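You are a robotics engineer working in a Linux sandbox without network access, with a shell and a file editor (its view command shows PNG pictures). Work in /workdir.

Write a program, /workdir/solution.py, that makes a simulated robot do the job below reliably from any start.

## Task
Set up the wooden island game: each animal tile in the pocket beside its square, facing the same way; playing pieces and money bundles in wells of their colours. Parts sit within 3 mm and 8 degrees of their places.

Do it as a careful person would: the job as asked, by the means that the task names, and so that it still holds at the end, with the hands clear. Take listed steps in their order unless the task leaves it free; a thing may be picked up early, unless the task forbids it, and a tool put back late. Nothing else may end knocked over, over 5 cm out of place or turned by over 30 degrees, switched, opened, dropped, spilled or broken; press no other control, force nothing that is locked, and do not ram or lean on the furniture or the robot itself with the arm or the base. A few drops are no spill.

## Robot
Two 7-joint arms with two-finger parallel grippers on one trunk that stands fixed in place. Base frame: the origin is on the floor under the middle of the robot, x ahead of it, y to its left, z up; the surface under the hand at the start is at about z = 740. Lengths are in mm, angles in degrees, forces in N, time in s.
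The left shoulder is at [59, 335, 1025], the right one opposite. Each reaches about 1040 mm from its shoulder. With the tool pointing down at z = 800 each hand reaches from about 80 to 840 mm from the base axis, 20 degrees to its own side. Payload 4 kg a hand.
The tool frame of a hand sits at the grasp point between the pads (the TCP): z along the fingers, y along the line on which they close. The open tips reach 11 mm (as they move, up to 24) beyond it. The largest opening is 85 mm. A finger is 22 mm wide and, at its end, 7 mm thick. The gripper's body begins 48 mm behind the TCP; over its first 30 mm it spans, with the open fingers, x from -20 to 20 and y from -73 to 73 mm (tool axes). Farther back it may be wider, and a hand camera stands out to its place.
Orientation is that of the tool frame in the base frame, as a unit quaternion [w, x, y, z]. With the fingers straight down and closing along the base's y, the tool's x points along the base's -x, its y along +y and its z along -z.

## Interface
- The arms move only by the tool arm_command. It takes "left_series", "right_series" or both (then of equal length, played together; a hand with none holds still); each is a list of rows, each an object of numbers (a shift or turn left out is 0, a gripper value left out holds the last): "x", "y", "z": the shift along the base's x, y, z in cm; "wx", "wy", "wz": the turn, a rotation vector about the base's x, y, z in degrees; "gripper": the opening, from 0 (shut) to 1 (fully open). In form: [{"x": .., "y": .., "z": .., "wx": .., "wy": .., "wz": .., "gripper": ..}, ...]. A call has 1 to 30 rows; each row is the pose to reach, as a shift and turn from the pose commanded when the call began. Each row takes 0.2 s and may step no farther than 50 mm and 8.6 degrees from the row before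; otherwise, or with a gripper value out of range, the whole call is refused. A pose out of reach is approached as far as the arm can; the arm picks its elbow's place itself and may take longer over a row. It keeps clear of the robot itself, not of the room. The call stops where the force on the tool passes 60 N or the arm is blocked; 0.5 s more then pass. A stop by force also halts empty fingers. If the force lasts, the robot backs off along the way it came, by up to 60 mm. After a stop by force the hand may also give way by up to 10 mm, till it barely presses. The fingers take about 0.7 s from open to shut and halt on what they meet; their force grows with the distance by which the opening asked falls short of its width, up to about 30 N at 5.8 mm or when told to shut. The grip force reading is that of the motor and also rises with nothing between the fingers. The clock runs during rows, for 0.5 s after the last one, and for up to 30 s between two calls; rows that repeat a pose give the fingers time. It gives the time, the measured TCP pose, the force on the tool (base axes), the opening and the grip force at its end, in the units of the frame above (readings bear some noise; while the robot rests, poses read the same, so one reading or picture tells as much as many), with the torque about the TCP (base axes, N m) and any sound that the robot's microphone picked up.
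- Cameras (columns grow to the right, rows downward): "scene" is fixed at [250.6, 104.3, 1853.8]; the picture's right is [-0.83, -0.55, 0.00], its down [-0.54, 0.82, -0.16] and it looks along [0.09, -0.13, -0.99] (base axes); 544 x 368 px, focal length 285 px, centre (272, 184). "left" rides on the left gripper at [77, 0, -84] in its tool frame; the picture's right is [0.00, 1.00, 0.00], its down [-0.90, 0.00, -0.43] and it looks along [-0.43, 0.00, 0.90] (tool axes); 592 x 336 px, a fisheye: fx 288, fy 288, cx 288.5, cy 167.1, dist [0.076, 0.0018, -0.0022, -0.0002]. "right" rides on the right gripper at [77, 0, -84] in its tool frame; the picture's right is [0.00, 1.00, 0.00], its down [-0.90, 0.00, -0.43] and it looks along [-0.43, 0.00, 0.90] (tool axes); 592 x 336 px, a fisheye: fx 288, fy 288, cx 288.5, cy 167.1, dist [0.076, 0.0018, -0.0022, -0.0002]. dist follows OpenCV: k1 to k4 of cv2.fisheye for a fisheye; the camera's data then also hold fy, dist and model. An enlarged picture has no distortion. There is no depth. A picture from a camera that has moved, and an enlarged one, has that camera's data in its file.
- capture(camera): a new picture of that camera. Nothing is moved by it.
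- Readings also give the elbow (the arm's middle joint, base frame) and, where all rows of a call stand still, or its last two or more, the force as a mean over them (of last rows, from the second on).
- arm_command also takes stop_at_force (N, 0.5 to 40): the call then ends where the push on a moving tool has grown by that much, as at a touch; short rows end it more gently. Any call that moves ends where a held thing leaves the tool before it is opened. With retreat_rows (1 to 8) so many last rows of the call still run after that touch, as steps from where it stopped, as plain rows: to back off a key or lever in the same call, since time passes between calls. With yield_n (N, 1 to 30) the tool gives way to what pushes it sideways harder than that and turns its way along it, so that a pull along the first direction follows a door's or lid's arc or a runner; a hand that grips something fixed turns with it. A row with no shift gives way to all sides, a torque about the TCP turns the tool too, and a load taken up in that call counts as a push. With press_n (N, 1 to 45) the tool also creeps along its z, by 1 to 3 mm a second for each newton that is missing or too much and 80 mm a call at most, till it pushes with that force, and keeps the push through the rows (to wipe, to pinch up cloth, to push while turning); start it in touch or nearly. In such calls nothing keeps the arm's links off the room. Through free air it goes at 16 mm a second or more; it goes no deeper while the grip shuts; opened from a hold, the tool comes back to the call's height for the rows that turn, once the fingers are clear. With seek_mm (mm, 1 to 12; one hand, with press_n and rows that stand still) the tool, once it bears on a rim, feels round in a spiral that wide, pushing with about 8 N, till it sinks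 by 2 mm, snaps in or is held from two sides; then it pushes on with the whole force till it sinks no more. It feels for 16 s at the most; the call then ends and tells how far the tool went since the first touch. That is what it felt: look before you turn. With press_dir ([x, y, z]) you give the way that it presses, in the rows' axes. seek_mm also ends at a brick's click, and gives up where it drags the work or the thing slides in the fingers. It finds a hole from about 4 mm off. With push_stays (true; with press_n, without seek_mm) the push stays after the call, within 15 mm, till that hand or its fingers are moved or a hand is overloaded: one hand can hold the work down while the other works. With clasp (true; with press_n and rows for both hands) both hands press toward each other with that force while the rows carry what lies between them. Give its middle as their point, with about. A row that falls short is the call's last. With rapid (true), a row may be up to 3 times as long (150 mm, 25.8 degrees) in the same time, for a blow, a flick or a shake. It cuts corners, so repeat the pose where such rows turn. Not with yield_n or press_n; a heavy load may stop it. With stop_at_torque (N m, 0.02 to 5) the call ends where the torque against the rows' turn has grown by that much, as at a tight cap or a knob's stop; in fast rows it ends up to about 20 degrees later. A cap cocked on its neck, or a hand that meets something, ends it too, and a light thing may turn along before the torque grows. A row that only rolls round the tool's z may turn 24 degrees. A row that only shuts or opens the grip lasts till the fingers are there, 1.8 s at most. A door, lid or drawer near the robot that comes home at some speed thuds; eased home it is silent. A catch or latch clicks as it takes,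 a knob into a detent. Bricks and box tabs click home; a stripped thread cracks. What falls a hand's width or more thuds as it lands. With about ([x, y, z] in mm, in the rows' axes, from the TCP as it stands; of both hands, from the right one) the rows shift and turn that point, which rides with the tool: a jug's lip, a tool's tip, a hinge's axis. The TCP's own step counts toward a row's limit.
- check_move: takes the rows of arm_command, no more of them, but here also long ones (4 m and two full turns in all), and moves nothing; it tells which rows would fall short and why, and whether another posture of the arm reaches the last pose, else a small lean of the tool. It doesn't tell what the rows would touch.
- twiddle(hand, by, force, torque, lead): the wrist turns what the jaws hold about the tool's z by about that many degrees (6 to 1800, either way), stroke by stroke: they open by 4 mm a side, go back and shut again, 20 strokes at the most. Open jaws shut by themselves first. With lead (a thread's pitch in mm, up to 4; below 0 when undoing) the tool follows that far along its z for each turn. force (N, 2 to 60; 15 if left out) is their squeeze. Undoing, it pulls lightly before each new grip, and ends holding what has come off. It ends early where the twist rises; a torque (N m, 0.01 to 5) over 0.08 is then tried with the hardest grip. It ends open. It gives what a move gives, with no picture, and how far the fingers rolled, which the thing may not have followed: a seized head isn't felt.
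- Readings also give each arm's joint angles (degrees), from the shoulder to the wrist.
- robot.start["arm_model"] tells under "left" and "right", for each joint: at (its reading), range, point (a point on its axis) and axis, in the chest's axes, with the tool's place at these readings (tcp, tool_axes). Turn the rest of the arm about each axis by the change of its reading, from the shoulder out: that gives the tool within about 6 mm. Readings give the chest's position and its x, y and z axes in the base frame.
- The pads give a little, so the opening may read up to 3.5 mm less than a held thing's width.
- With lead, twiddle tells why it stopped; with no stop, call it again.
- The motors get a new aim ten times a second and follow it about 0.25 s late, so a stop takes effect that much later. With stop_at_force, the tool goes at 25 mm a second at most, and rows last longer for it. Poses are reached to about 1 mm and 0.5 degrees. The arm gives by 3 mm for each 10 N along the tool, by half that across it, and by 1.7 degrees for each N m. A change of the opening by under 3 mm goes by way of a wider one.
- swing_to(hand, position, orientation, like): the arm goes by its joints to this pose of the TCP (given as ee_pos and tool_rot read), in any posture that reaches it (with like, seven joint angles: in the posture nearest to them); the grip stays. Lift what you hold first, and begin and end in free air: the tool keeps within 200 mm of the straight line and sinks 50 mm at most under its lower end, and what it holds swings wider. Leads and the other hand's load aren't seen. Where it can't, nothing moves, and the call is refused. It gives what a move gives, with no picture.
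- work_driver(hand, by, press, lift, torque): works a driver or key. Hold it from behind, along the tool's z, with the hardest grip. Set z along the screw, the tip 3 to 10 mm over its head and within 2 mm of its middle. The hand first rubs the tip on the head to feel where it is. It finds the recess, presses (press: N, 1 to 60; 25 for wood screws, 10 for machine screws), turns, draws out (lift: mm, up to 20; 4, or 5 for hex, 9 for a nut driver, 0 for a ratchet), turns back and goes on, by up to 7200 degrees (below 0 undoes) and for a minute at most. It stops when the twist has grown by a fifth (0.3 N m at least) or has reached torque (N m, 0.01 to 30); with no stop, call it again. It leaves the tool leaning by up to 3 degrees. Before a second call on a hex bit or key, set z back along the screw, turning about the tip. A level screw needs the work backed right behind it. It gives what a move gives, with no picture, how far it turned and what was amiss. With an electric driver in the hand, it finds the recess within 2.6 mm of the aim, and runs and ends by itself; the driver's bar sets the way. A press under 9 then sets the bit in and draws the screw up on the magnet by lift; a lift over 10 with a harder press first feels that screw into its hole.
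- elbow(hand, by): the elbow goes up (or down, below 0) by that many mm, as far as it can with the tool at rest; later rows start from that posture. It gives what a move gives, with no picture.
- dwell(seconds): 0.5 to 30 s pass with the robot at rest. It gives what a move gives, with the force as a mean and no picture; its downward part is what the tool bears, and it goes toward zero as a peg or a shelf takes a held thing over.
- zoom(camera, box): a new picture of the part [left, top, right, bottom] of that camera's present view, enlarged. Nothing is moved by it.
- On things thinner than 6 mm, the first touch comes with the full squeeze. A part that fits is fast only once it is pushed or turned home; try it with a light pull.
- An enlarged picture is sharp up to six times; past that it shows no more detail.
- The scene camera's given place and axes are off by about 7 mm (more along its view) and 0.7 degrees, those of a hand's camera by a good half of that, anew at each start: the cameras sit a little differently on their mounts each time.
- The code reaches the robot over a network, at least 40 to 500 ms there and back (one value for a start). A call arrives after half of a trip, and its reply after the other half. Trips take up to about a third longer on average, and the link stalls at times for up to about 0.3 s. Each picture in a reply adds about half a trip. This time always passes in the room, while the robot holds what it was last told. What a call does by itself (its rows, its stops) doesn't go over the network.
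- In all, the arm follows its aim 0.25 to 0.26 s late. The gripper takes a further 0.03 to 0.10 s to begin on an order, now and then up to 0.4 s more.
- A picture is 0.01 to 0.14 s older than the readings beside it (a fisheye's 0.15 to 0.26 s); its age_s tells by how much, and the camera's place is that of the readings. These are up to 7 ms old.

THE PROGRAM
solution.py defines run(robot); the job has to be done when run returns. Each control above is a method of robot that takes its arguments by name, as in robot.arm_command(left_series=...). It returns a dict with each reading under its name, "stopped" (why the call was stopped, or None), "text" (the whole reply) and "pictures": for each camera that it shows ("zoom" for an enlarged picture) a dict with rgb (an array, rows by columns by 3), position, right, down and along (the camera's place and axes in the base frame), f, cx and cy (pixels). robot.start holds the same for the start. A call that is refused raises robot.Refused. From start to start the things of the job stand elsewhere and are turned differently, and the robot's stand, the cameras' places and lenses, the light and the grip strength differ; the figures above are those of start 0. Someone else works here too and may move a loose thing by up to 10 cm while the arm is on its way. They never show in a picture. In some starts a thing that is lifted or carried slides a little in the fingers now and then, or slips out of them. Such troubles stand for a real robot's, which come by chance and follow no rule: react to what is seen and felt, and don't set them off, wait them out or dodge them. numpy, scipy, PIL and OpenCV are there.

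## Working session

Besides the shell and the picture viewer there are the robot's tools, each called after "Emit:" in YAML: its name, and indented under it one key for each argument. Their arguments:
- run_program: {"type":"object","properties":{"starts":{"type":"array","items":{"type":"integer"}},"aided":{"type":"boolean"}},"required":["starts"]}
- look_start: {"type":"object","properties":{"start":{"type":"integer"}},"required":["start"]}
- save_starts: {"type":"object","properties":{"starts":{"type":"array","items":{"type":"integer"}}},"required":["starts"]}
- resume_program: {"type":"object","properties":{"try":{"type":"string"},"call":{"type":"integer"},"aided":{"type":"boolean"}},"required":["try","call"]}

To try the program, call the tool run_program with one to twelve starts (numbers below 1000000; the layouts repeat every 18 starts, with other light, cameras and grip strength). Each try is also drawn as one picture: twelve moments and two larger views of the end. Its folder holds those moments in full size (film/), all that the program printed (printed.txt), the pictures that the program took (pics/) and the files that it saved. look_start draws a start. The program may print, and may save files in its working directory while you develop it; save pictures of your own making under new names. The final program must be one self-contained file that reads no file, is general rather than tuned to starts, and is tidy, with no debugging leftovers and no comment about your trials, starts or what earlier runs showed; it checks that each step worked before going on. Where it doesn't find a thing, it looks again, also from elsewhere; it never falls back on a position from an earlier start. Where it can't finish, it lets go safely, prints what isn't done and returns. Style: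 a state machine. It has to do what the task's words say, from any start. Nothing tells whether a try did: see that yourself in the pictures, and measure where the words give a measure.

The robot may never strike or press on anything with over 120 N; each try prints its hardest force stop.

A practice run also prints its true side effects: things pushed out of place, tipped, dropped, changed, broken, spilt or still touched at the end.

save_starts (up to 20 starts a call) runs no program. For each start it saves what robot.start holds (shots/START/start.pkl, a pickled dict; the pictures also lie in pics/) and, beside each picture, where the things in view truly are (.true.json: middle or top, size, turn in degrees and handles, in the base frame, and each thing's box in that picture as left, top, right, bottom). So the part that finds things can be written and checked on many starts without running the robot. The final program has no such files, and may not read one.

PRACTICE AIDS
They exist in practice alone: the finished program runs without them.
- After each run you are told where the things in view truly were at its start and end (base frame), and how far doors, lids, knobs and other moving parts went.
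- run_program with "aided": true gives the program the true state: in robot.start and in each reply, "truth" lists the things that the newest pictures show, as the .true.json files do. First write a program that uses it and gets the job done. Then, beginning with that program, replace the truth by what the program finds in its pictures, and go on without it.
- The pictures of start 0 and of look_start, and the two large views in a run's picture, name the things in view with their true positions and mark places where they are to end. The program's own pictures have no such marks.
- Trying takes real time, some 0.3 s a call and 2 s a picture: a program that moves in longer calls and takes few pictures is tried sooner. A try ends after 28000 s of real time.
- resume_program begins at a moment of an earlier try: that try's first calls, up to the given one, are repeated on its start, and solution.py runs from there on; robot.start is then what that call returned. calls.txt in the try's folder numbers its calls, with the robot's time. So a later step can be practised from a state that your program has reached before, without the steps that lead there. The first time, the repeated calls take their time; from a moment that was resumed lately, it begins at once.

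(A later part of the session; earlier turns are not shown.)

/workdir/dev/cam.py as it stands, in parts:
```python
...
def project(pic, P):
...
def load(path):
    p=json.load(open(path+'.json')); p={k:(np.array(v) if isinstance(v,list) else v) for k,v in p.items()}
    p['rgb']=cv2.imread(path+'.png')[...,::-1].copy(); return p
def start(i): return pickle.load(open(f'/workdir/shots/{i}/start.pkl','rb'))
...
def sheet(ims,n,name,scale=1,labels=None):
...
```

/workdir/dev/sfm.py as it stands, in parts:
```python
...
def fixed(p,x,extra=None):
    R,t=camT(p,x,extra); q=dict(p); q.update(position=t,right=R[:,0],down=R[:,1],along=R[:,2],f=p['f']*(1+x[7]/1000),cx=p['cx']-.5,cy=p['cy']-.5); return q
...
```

Emit:
run_program:
  starts: [0]
  aided: true

```text
start 0: the program ran to its end; ended at 135 s after 72 calls; force stops 0; side effects: none; picture: runs/007_start0/film.png
truly, at the start (base frame, mm): pink moth tile middle [483.0, 451.0, 746.0], turned -25.0 degrees; purple squid tile middle [475.0, -253.0, 755.0], turned -88.0 degrees; blue whale tile middle [315.0, 293.0, 755.0], turned -92.0 degrees; green turtle tile middle [395.0, -253.0, 755.0], turned -87.0 degrees; orange carp tile middle [382.0, 296.0, 755.0], turned -90.0 degrees; grey heron tile middle [315.0, -253.0, 755.0], turned -89.0 degrees; yellow fish tile middle [516.0, -328.0, 755.0], turned -178.0 degrees; teal starfish tile middle [326.0, 406.0, 755.0], turned 24.0 degrees; red beetle tile middle [459.0, -422.0, 746.0], turned -69.0 degrees; beige crab tile middle [475.0, 293.0, 755.0], turned -93.0 degrees; brown snail tile middle [404.0, 436.0, 746.0], turned 81.0 degrees; black hen tile middle [348.0, -428.0, 746.0], turned 23.0 degrees; red playing piece middle [703.0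, -104.0, 760.0], turned 54.0 degrees; yellow playing piece middle [750.0, 255.0, 760.0], turned 97.0 degrees; green playing piece middle [725.0, -16.0, 760.0], turned -7.0 degrees; blue playing piece middle [592.0, 289.0, 769.0], turned 7.0 degrees
truly, at the end (base frame, mm): pink moth tile middle [483.0, 451.0, 746.0], turned -25.0 degrees; purple squid tile middle [475.0, -253.0, 755.0], turned -88.0 degrees; blue whale tile middle [315.0, 293.0, 755.0], turned -92.0 degrees; green turtle tile middle [395.0, -253.0, 755.0], turned -87.0 degrees; orange carp tile middle [382.0, 296.0, 755.0], turned -90.0 degrees; grey heron tile middle [315.0, -253.0, 755.0], turned -89.0 degrees; yellow fish tile middle [516.0, -328.0, 755.0], turned -178.0 degrees; teal starfish tile middle [326.0, 406.0, 755.0], turned 24.0 degrees; red beetle tile middle [459.0, -422.0, 746.0], turned -69.0 degrees; beige crab tile middle [475.0, 293.0, 755.0], turned -93.0 degrees; brown snail tile middle [404.0, 436.0, 746.0], turned 81.0 degrees; black hen tile middle [348.0, -428.0, 746.0], turned 23.0 degrees; red playing piece middle [703.0, -104.0, 760.0], turned 54.0 degrees; yellow playing piece middle [750.0, 255.0, 760.0], turned 97.0 degrees; green playing piece middle [725.0, -16.0, 760.0], turned -7.0 degrees; blue playing piece middle [592.0, 289.0, 769.0], turned 7.0 degrees
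7   41.7   60.43]
swing 1.7 left [481.15 454.2  822.39] err [-0.05  0.3  -0.49] [-0.06 -0.1  -0.  ] j [-30.5, 36.3, -20.3, 105.2, 17.8, 41.6, 60.3] F [0.8, -0.6, 0.4] gap 85.3 None t 93.6
zoom 1.9 15 tile [220, 97, 360, 237] 1179.9 289.2 296.1 (592, 592, 3) [519.9 387.8 907. ]
like [-33.04  20.5  -20.   134.2   15.17  27.26  60.67]
swing 1.9 left [324.15 409.2  831.39] err [-0.25  0.1   0.21] [ 0.1  -0.06 -0.1 ] j [-33.3, 20.4, -20.3, 134.4, 15.5, 27.1, 60.4] F [-0.7, 0.9, 0.0] gap 85.3 None t 96.8
zoom 1.7 16 tile [220, 97, 360, 237] 1179.9 289.2 296.1 (592, 592, 3) [362.6 343.2 915.7]
like [-24.81  43.35 -20.    88.37   4.74  51.87  96.8 ]
swing 3.5 left [565.   390.69 832.69] err [-0.2  -0.29 -0.19] [-0.06  0.01  0.08] j [-25.2, 43.5, -20.6, 88.5, 5.3, 51.7, 96.2] F [-0.4, 0.0, -0.6] gap 85.3 None t 100.8
zoom 1.7 17 bundle [200, 60, 380, 240] 889.3 290.6 354.4 (592, 592, 3) [565.  330.  929.3]
like [-19.71  35.47 -20.   105.08  20.23  32.48 -12.06]
swing 4.9 left [549.31 375.   832.69] err [-0.51 -0.1  -0.09] [ 0.12  0.13 -0.1 ] j [-18.8, 35.3, -18.8, 105.1, 19.0, 32.5, -11.0] F [-0.4, 0.8, 0.4] gap 85.3 None t 108.1
zoom 1.7 18 bundle [200, 60, 380, 240] 889.3 290.6 354.4 (592, 592, 3) [610.6 374.8 929.5]
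like [ -3.01  58.77 -20.   120.04 -17.1  -60.96  19.83]
swing 4.4 left [688.06 255.   791.49] err [-0.06 -0.6   0.21] [-0.04  0.16 -0.16] j [-2.7, 58.5, -19.7, 119.9, -17.1, -60.4, 19.6] F [0.3, -0.8, 0.8] gap 85.3 None t 114.7
zoom 1.5 19 piece [238, 117, 338, 217] 1677.3 298.8 296.5 (592, 592, 3) [653.8 254.8 900.4]
like [ -8.45  35.38 -20.   106.32  29.15  27.78 -31.08]
swing 3.8 left [570.47 289.   835.07] err [-0.17 -0.4   0.23] [-0.26 -0.06  0.2 ] j [-6.8, 34.9, -17.6, 106.5, 26.0, 27.0, -28.6] F [1.0, -0.3, -0.2] gap 85.3 None t 121.1
zoom 1.5 20 piece [238, 117, 338, 217] 1677.3 298.8 296.5 (592, 592, 3) [622.6 289.4 937. ]
like [ -6.21  41.99 -20.   140.51 -20.8  -49.15  17.24]
swing 3.9 left [540.32 289.   815.45] err [-0.22  0.2   0.35] [-0.15 -0.18  0.06] j [-6.3, 42.1, -20.0, 140.7, -20.4, -49.6, 16.9] F [-0.5, 0.8, 0.2] gap 85.3 None t 126.9
zoom 1.7 21 piece [238, 117, 338, 217] 1677.3 298.8 296.5 (592, 592, 3) [534.4 289.8 929.7]
like [-62.31  20.67 -20.    91.2    7.41  69.43 -19.11]
swing 4.2 left [ 350.  650. 1000.] err [-0.5 -0.1  0.3] [ 0.21 -0.14 -0.25] j [-59.5, 20.0, -16.0, 91.6, 5.9, 69.0, -17.3] F [-0.5, 0.2, 1.3] gap 85.3 None t 134.7
zoom 1.3 22 scene [0, 0, 544, 368] 284.8 272.0 184.0 (368, 544, 3) [ 250.6  104.3 1853.8]
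```

```bash
cd /workdir/dev; grep -i refus ../runs/007_start0/printed.txt; python3 -c "
from cam import *
L=pickle.load(open('../runs/007_start0/x3.pkl','rb'))
ims=[]
for l in L[:4]:
    p=l['pic']; st=l['st']; q=st['right_tool_rot']
    from scipy.spatial.transform import Rotation as Rot
    R=Rot.from_quat([q[1],q[2],q[3],q[0]]).as_matrix(); t=np.array(st['right_ee_pos'])
    ax=1 if 'front' in l['tag'] else 0
    A,Z=np.meshgrid(np.arange(-110,130,1/2.5),np.arange(-170,40,1/2.5))
    uv=project(p,t+A[...,None]*R[:,ax]+Z[...,None]*R[:,2]).astype(np.float32)
    im=cv2.remap(p['rgb'],uv[...,0],uv[...,1],cv2.INTER_CUBIC); im=(255*(im/255.)**0.6).astype(np.uint8)
    for a in range(-100,130,20): cv2.line(im,(int((a+110)*2.5),0),(int((a+110)*2.5),600),(255,255,0) if a==0 else (0,200,255),1); cv2.putText(im,str(a),(int((a+110)*2.5),520),0,.4,(255,255,0))
    for a in range(-160,40,20): cv2.line(im,(0,int((a+170)*2.5)),(600,int((a+170)*2.5)),(255,255,0) if a==0 else (0,200,255),1); cv2.putText(im,str(a),(0,int((a+170)*2.5)),0,.4,(255,255,0))
    ims.append(im)
sheet(ims,2,'/tmp/a.png',1)
sheet([l['pic']['rgb'] for l in L[4:12]],4,'/tmp/b.png',0.65)
"
```

```text
(no output)
```

View /tmp/a.png

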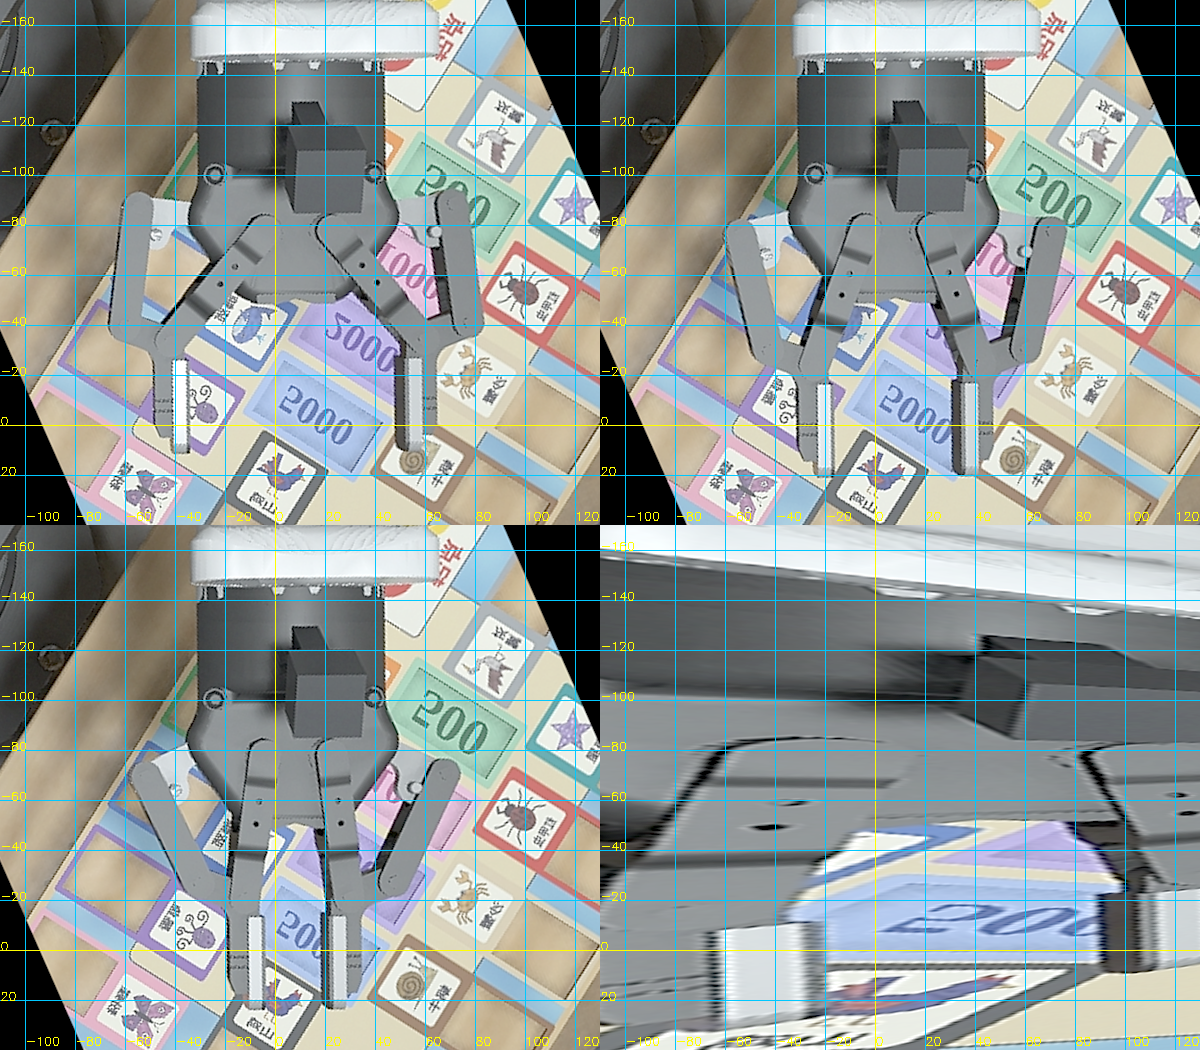

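View /tmp/b.png

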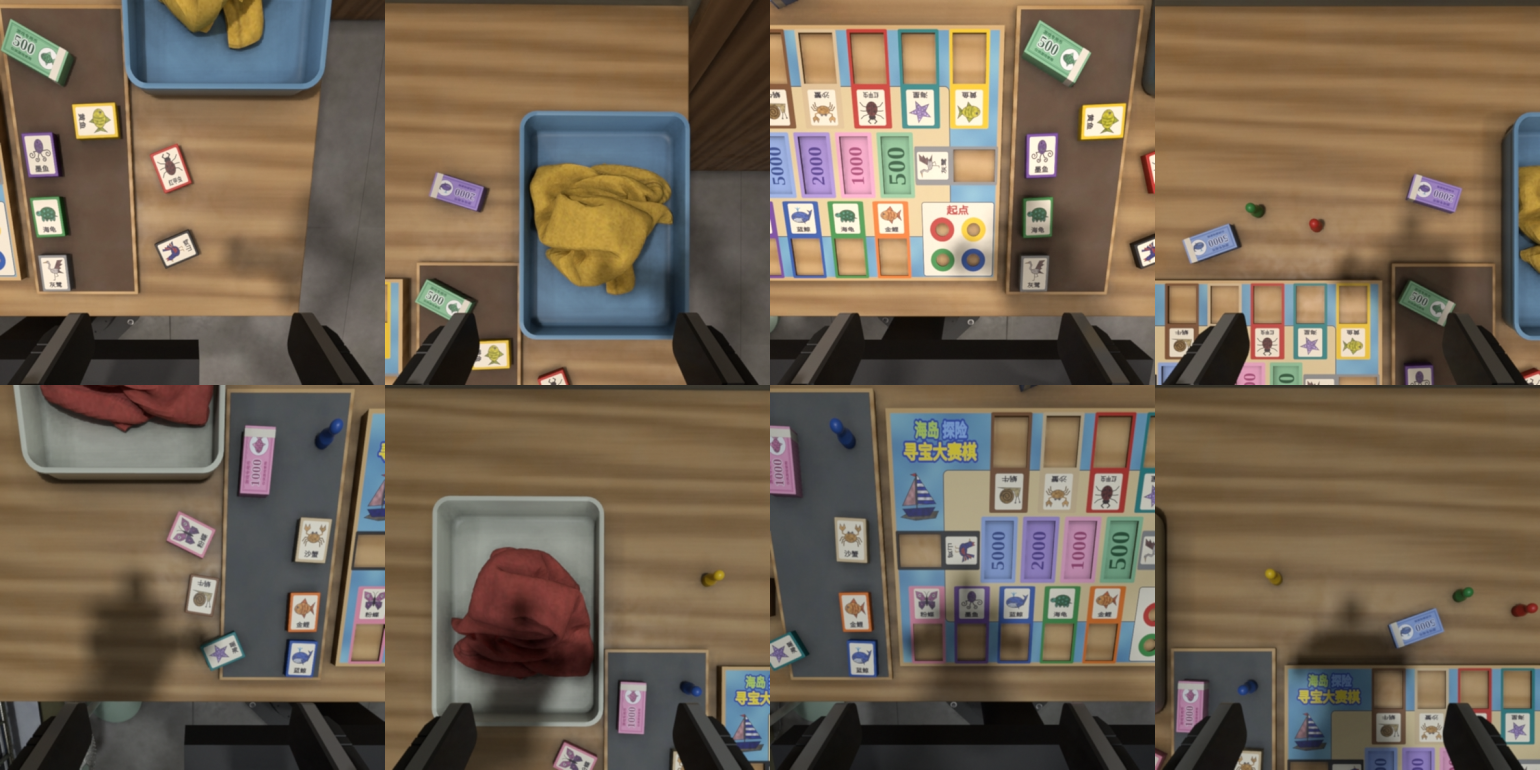

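```bash
cd /workdir/dev; cat > meas.py <<'EOF'
from sfm import *
x=np.load('sfm.npy')[:8]; x[2]-=0.5
A=pickle.load(open('../runs/005_start0/x1.pkl','rb'))
def rect(q,c,yaw,hx,hy,S,grid=5):
    U,V=np.meshgrid(np.arange(-hx,hx,1/S),np.arange(hy,-hy,-1/S)); a=np.radians(yaw)
    uv=project(q,np.stack([c[0]+U*np.cos(a)-V*np.sin(a),c[1]+U*np.sin(a)+V*np.cos(a),c[2]+0*U],-1)).astype(np.float32)
    im=cv2.remap(q['rgb'],uv[...,0],uv[...,1],cv2.INTER_CUBIC); im=(255*(im/255.)**0.7).astype(np.uint8)
    for u in range(-hx//grid*grid,hx,grid):
        for v in range(-hy//grid*grid,hy,grid): cv2.circle(im,(int((u+hx)*S),int((hy-v)*S)),1 if u*v else 2,(255,0,0),-1)
    return im
if __name__=='__main__':
    ims=[rect(fixed(A[26]['pic'],x),[395,-253,762],3,40,25,10),rect(fixed(A[15-7+1]['pic'],x),[393,11.7,756],0,40,25,10),
     rect(fixed(A[20]['pic'],x),[689,49,756],110,40,25,10),rect(fixed(A[21]['pic'],x),[689,49,756],110,40,25,10),rect(fixed(A[24]['pic'],x),[577,-264,765],-118,40,25,10)]
    sheet(ims,2,'/tmp/a.png')
EOF
python3 meas.py
```

```text
(no output)
```

View /tmp/a.png

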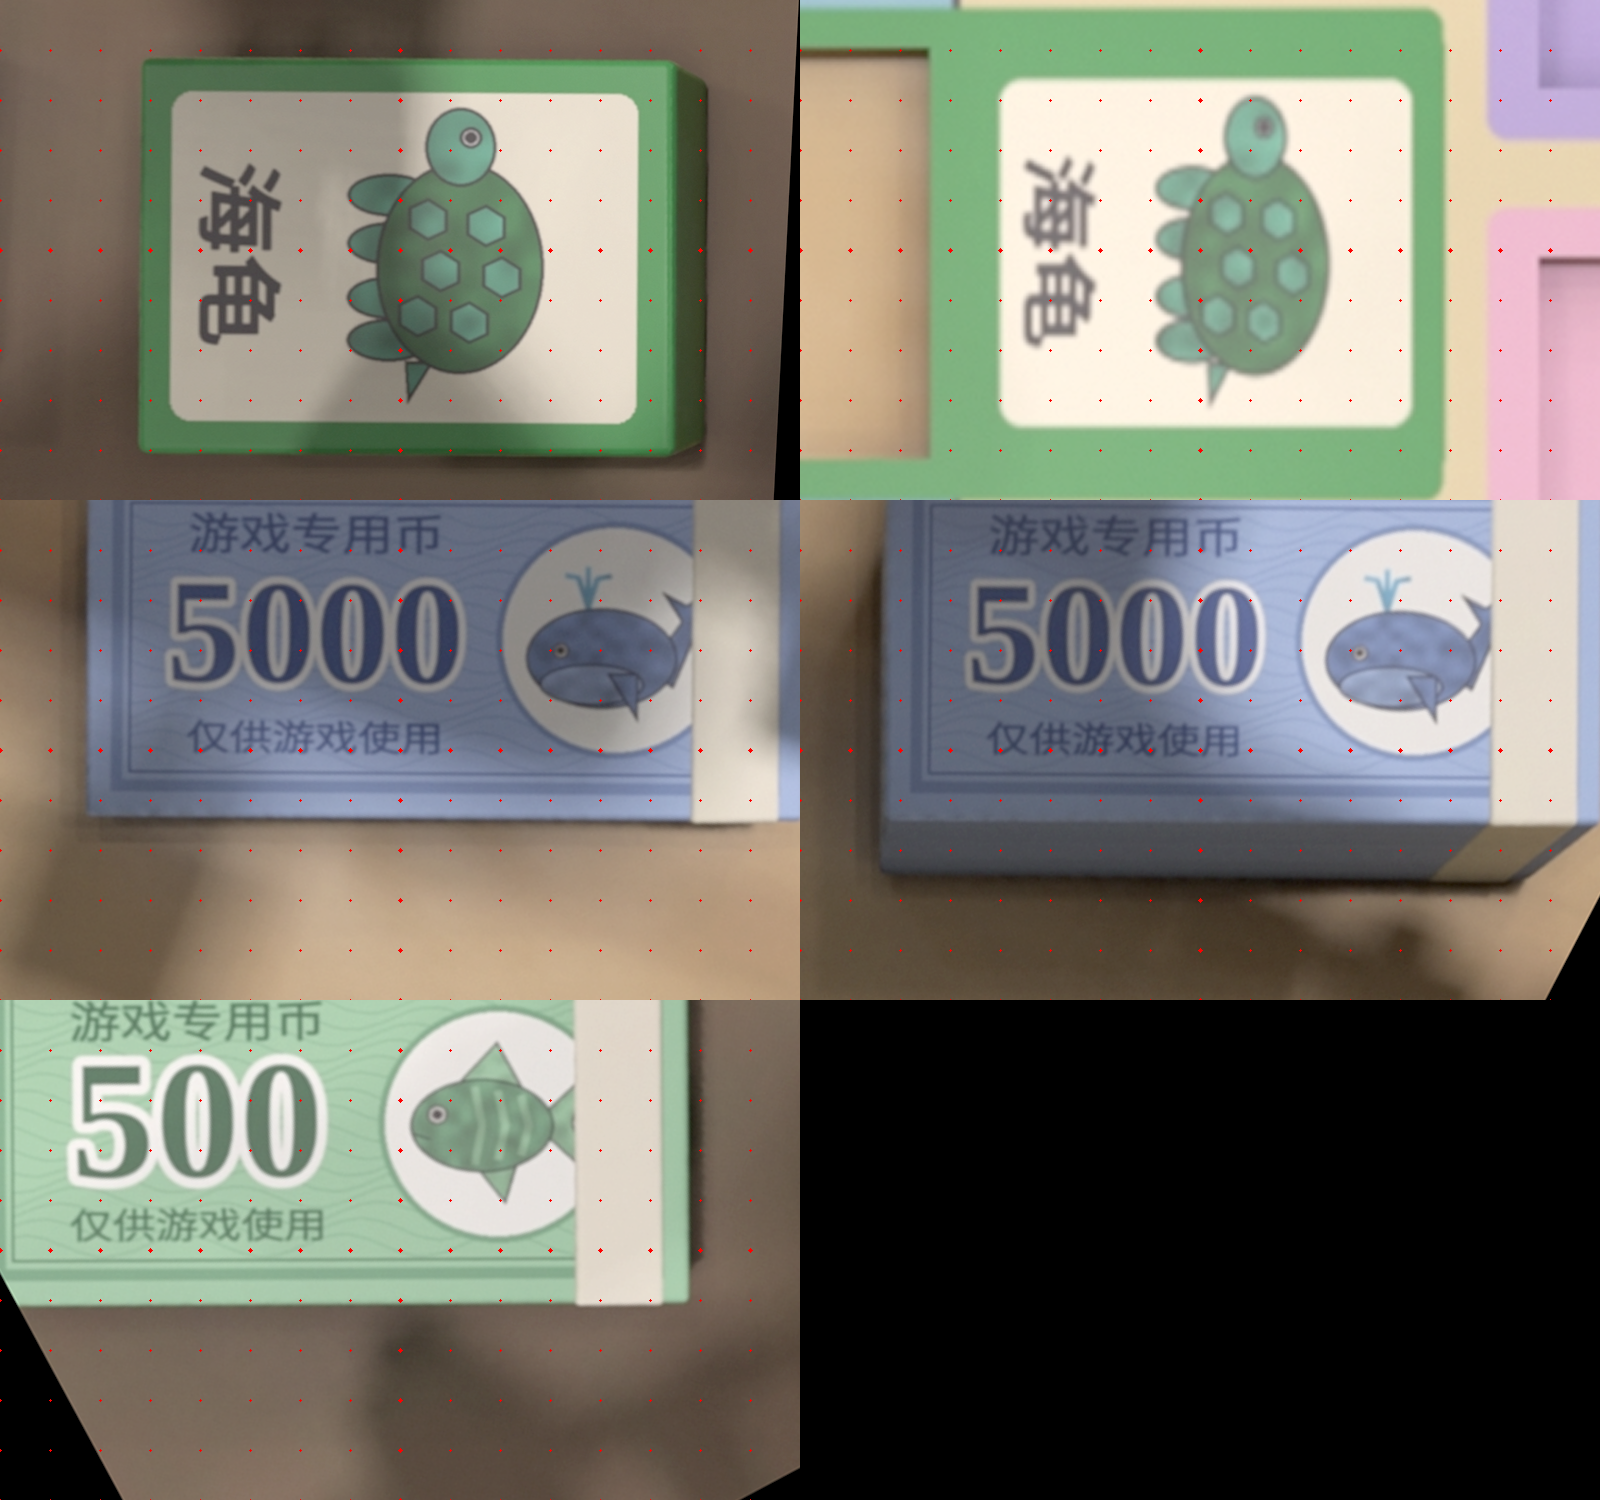

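```bash
cd /workdir/dev; python3 - <<'EOF'
from cam import *
from scipy.spatial.transform import Rotation as Rot
np.set_printoptions(precision=2,suppress=True,linewidth=160)
o=[]
for i in range(18):
    s=start(i)
    for h in('left','right'):
        q=s[h+'_tool_rot']; R=Rot.from_quat([q[1],q[2],q[3],q[0]]).as_matrix(); p=s['pictures'][h]
        o.append(np.r_[R.T@(p['position']-s[h+'_ee_pos']),np.degrees(np.arcsin((R.T@p['along'])[0]))])
o=np.array(o); print(o.mean(0),o.std(0),o.min(0),o.max(0))
# colours of the print
m=cv2.imread('mosaic.png')[...,::-1]
def c(u,v): return m[int((u+463.3-305)*4),int((v+19.7+210)*4)]
for n,(u,v) in dict(orange=(-94,-70),green=(-94,-8),blue=(-94,54),purple=(-94,116),pink=(-94,178),yellow=(94,-178),teal=(94,-116),red=(94,-54),beige=(94,8),brown=(94,70),grey=(0,-154),black=(15,154),m500=(0,-102),m1000=(20,-48),m2000=(20,6),m5000=(20,102),ry=(-85,-171),rr=(-85,-128),rb=(-116,-185),rg=(-116,-141),sea=(110,-146),sand=(35,150),white=(-60,-200),wood=(125,8)).items(): print(n,c(u,v))
B=pickle.load(open('../runs/007_start0/x3.pkl','rb'))
sheet([B[i]['pic']['rgb'] for i in (17,18,19,20,21,16)],3,'/tmp/a.png',0.8)
EOF
```

```text
[ 76.83   0.04 -84.32 -25.49] [0.32 0.33 0.41 0.06] [ 76.23  -0.8  -84.9  -25.61] [ 77.4    0.72 -83.5  -25.4 ]
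orange [237 131  72]
green [ 95 158  96]
blue [ 94 118 182]
purple [134  98 162]
pink [232 150 165]
yellow [231 189  59]
teal [ 76 140 138]
red [205  83  78]
beige [208 180 144]
brown [133  96  75]
grey [150 145 142]
black [85 81 80]
m500 [152 193 154]
m1000 [234 167 191]
m2000 [173 147 205]
m5000 [160 176 220]
ry [255 216  77]
rr [208  91  84]
rb [ 53  73 125]
rg [100 164 101]
sea [132 170 191]
sand [223 197 153]
white [255 241 217]
wood [183 146 103]
```

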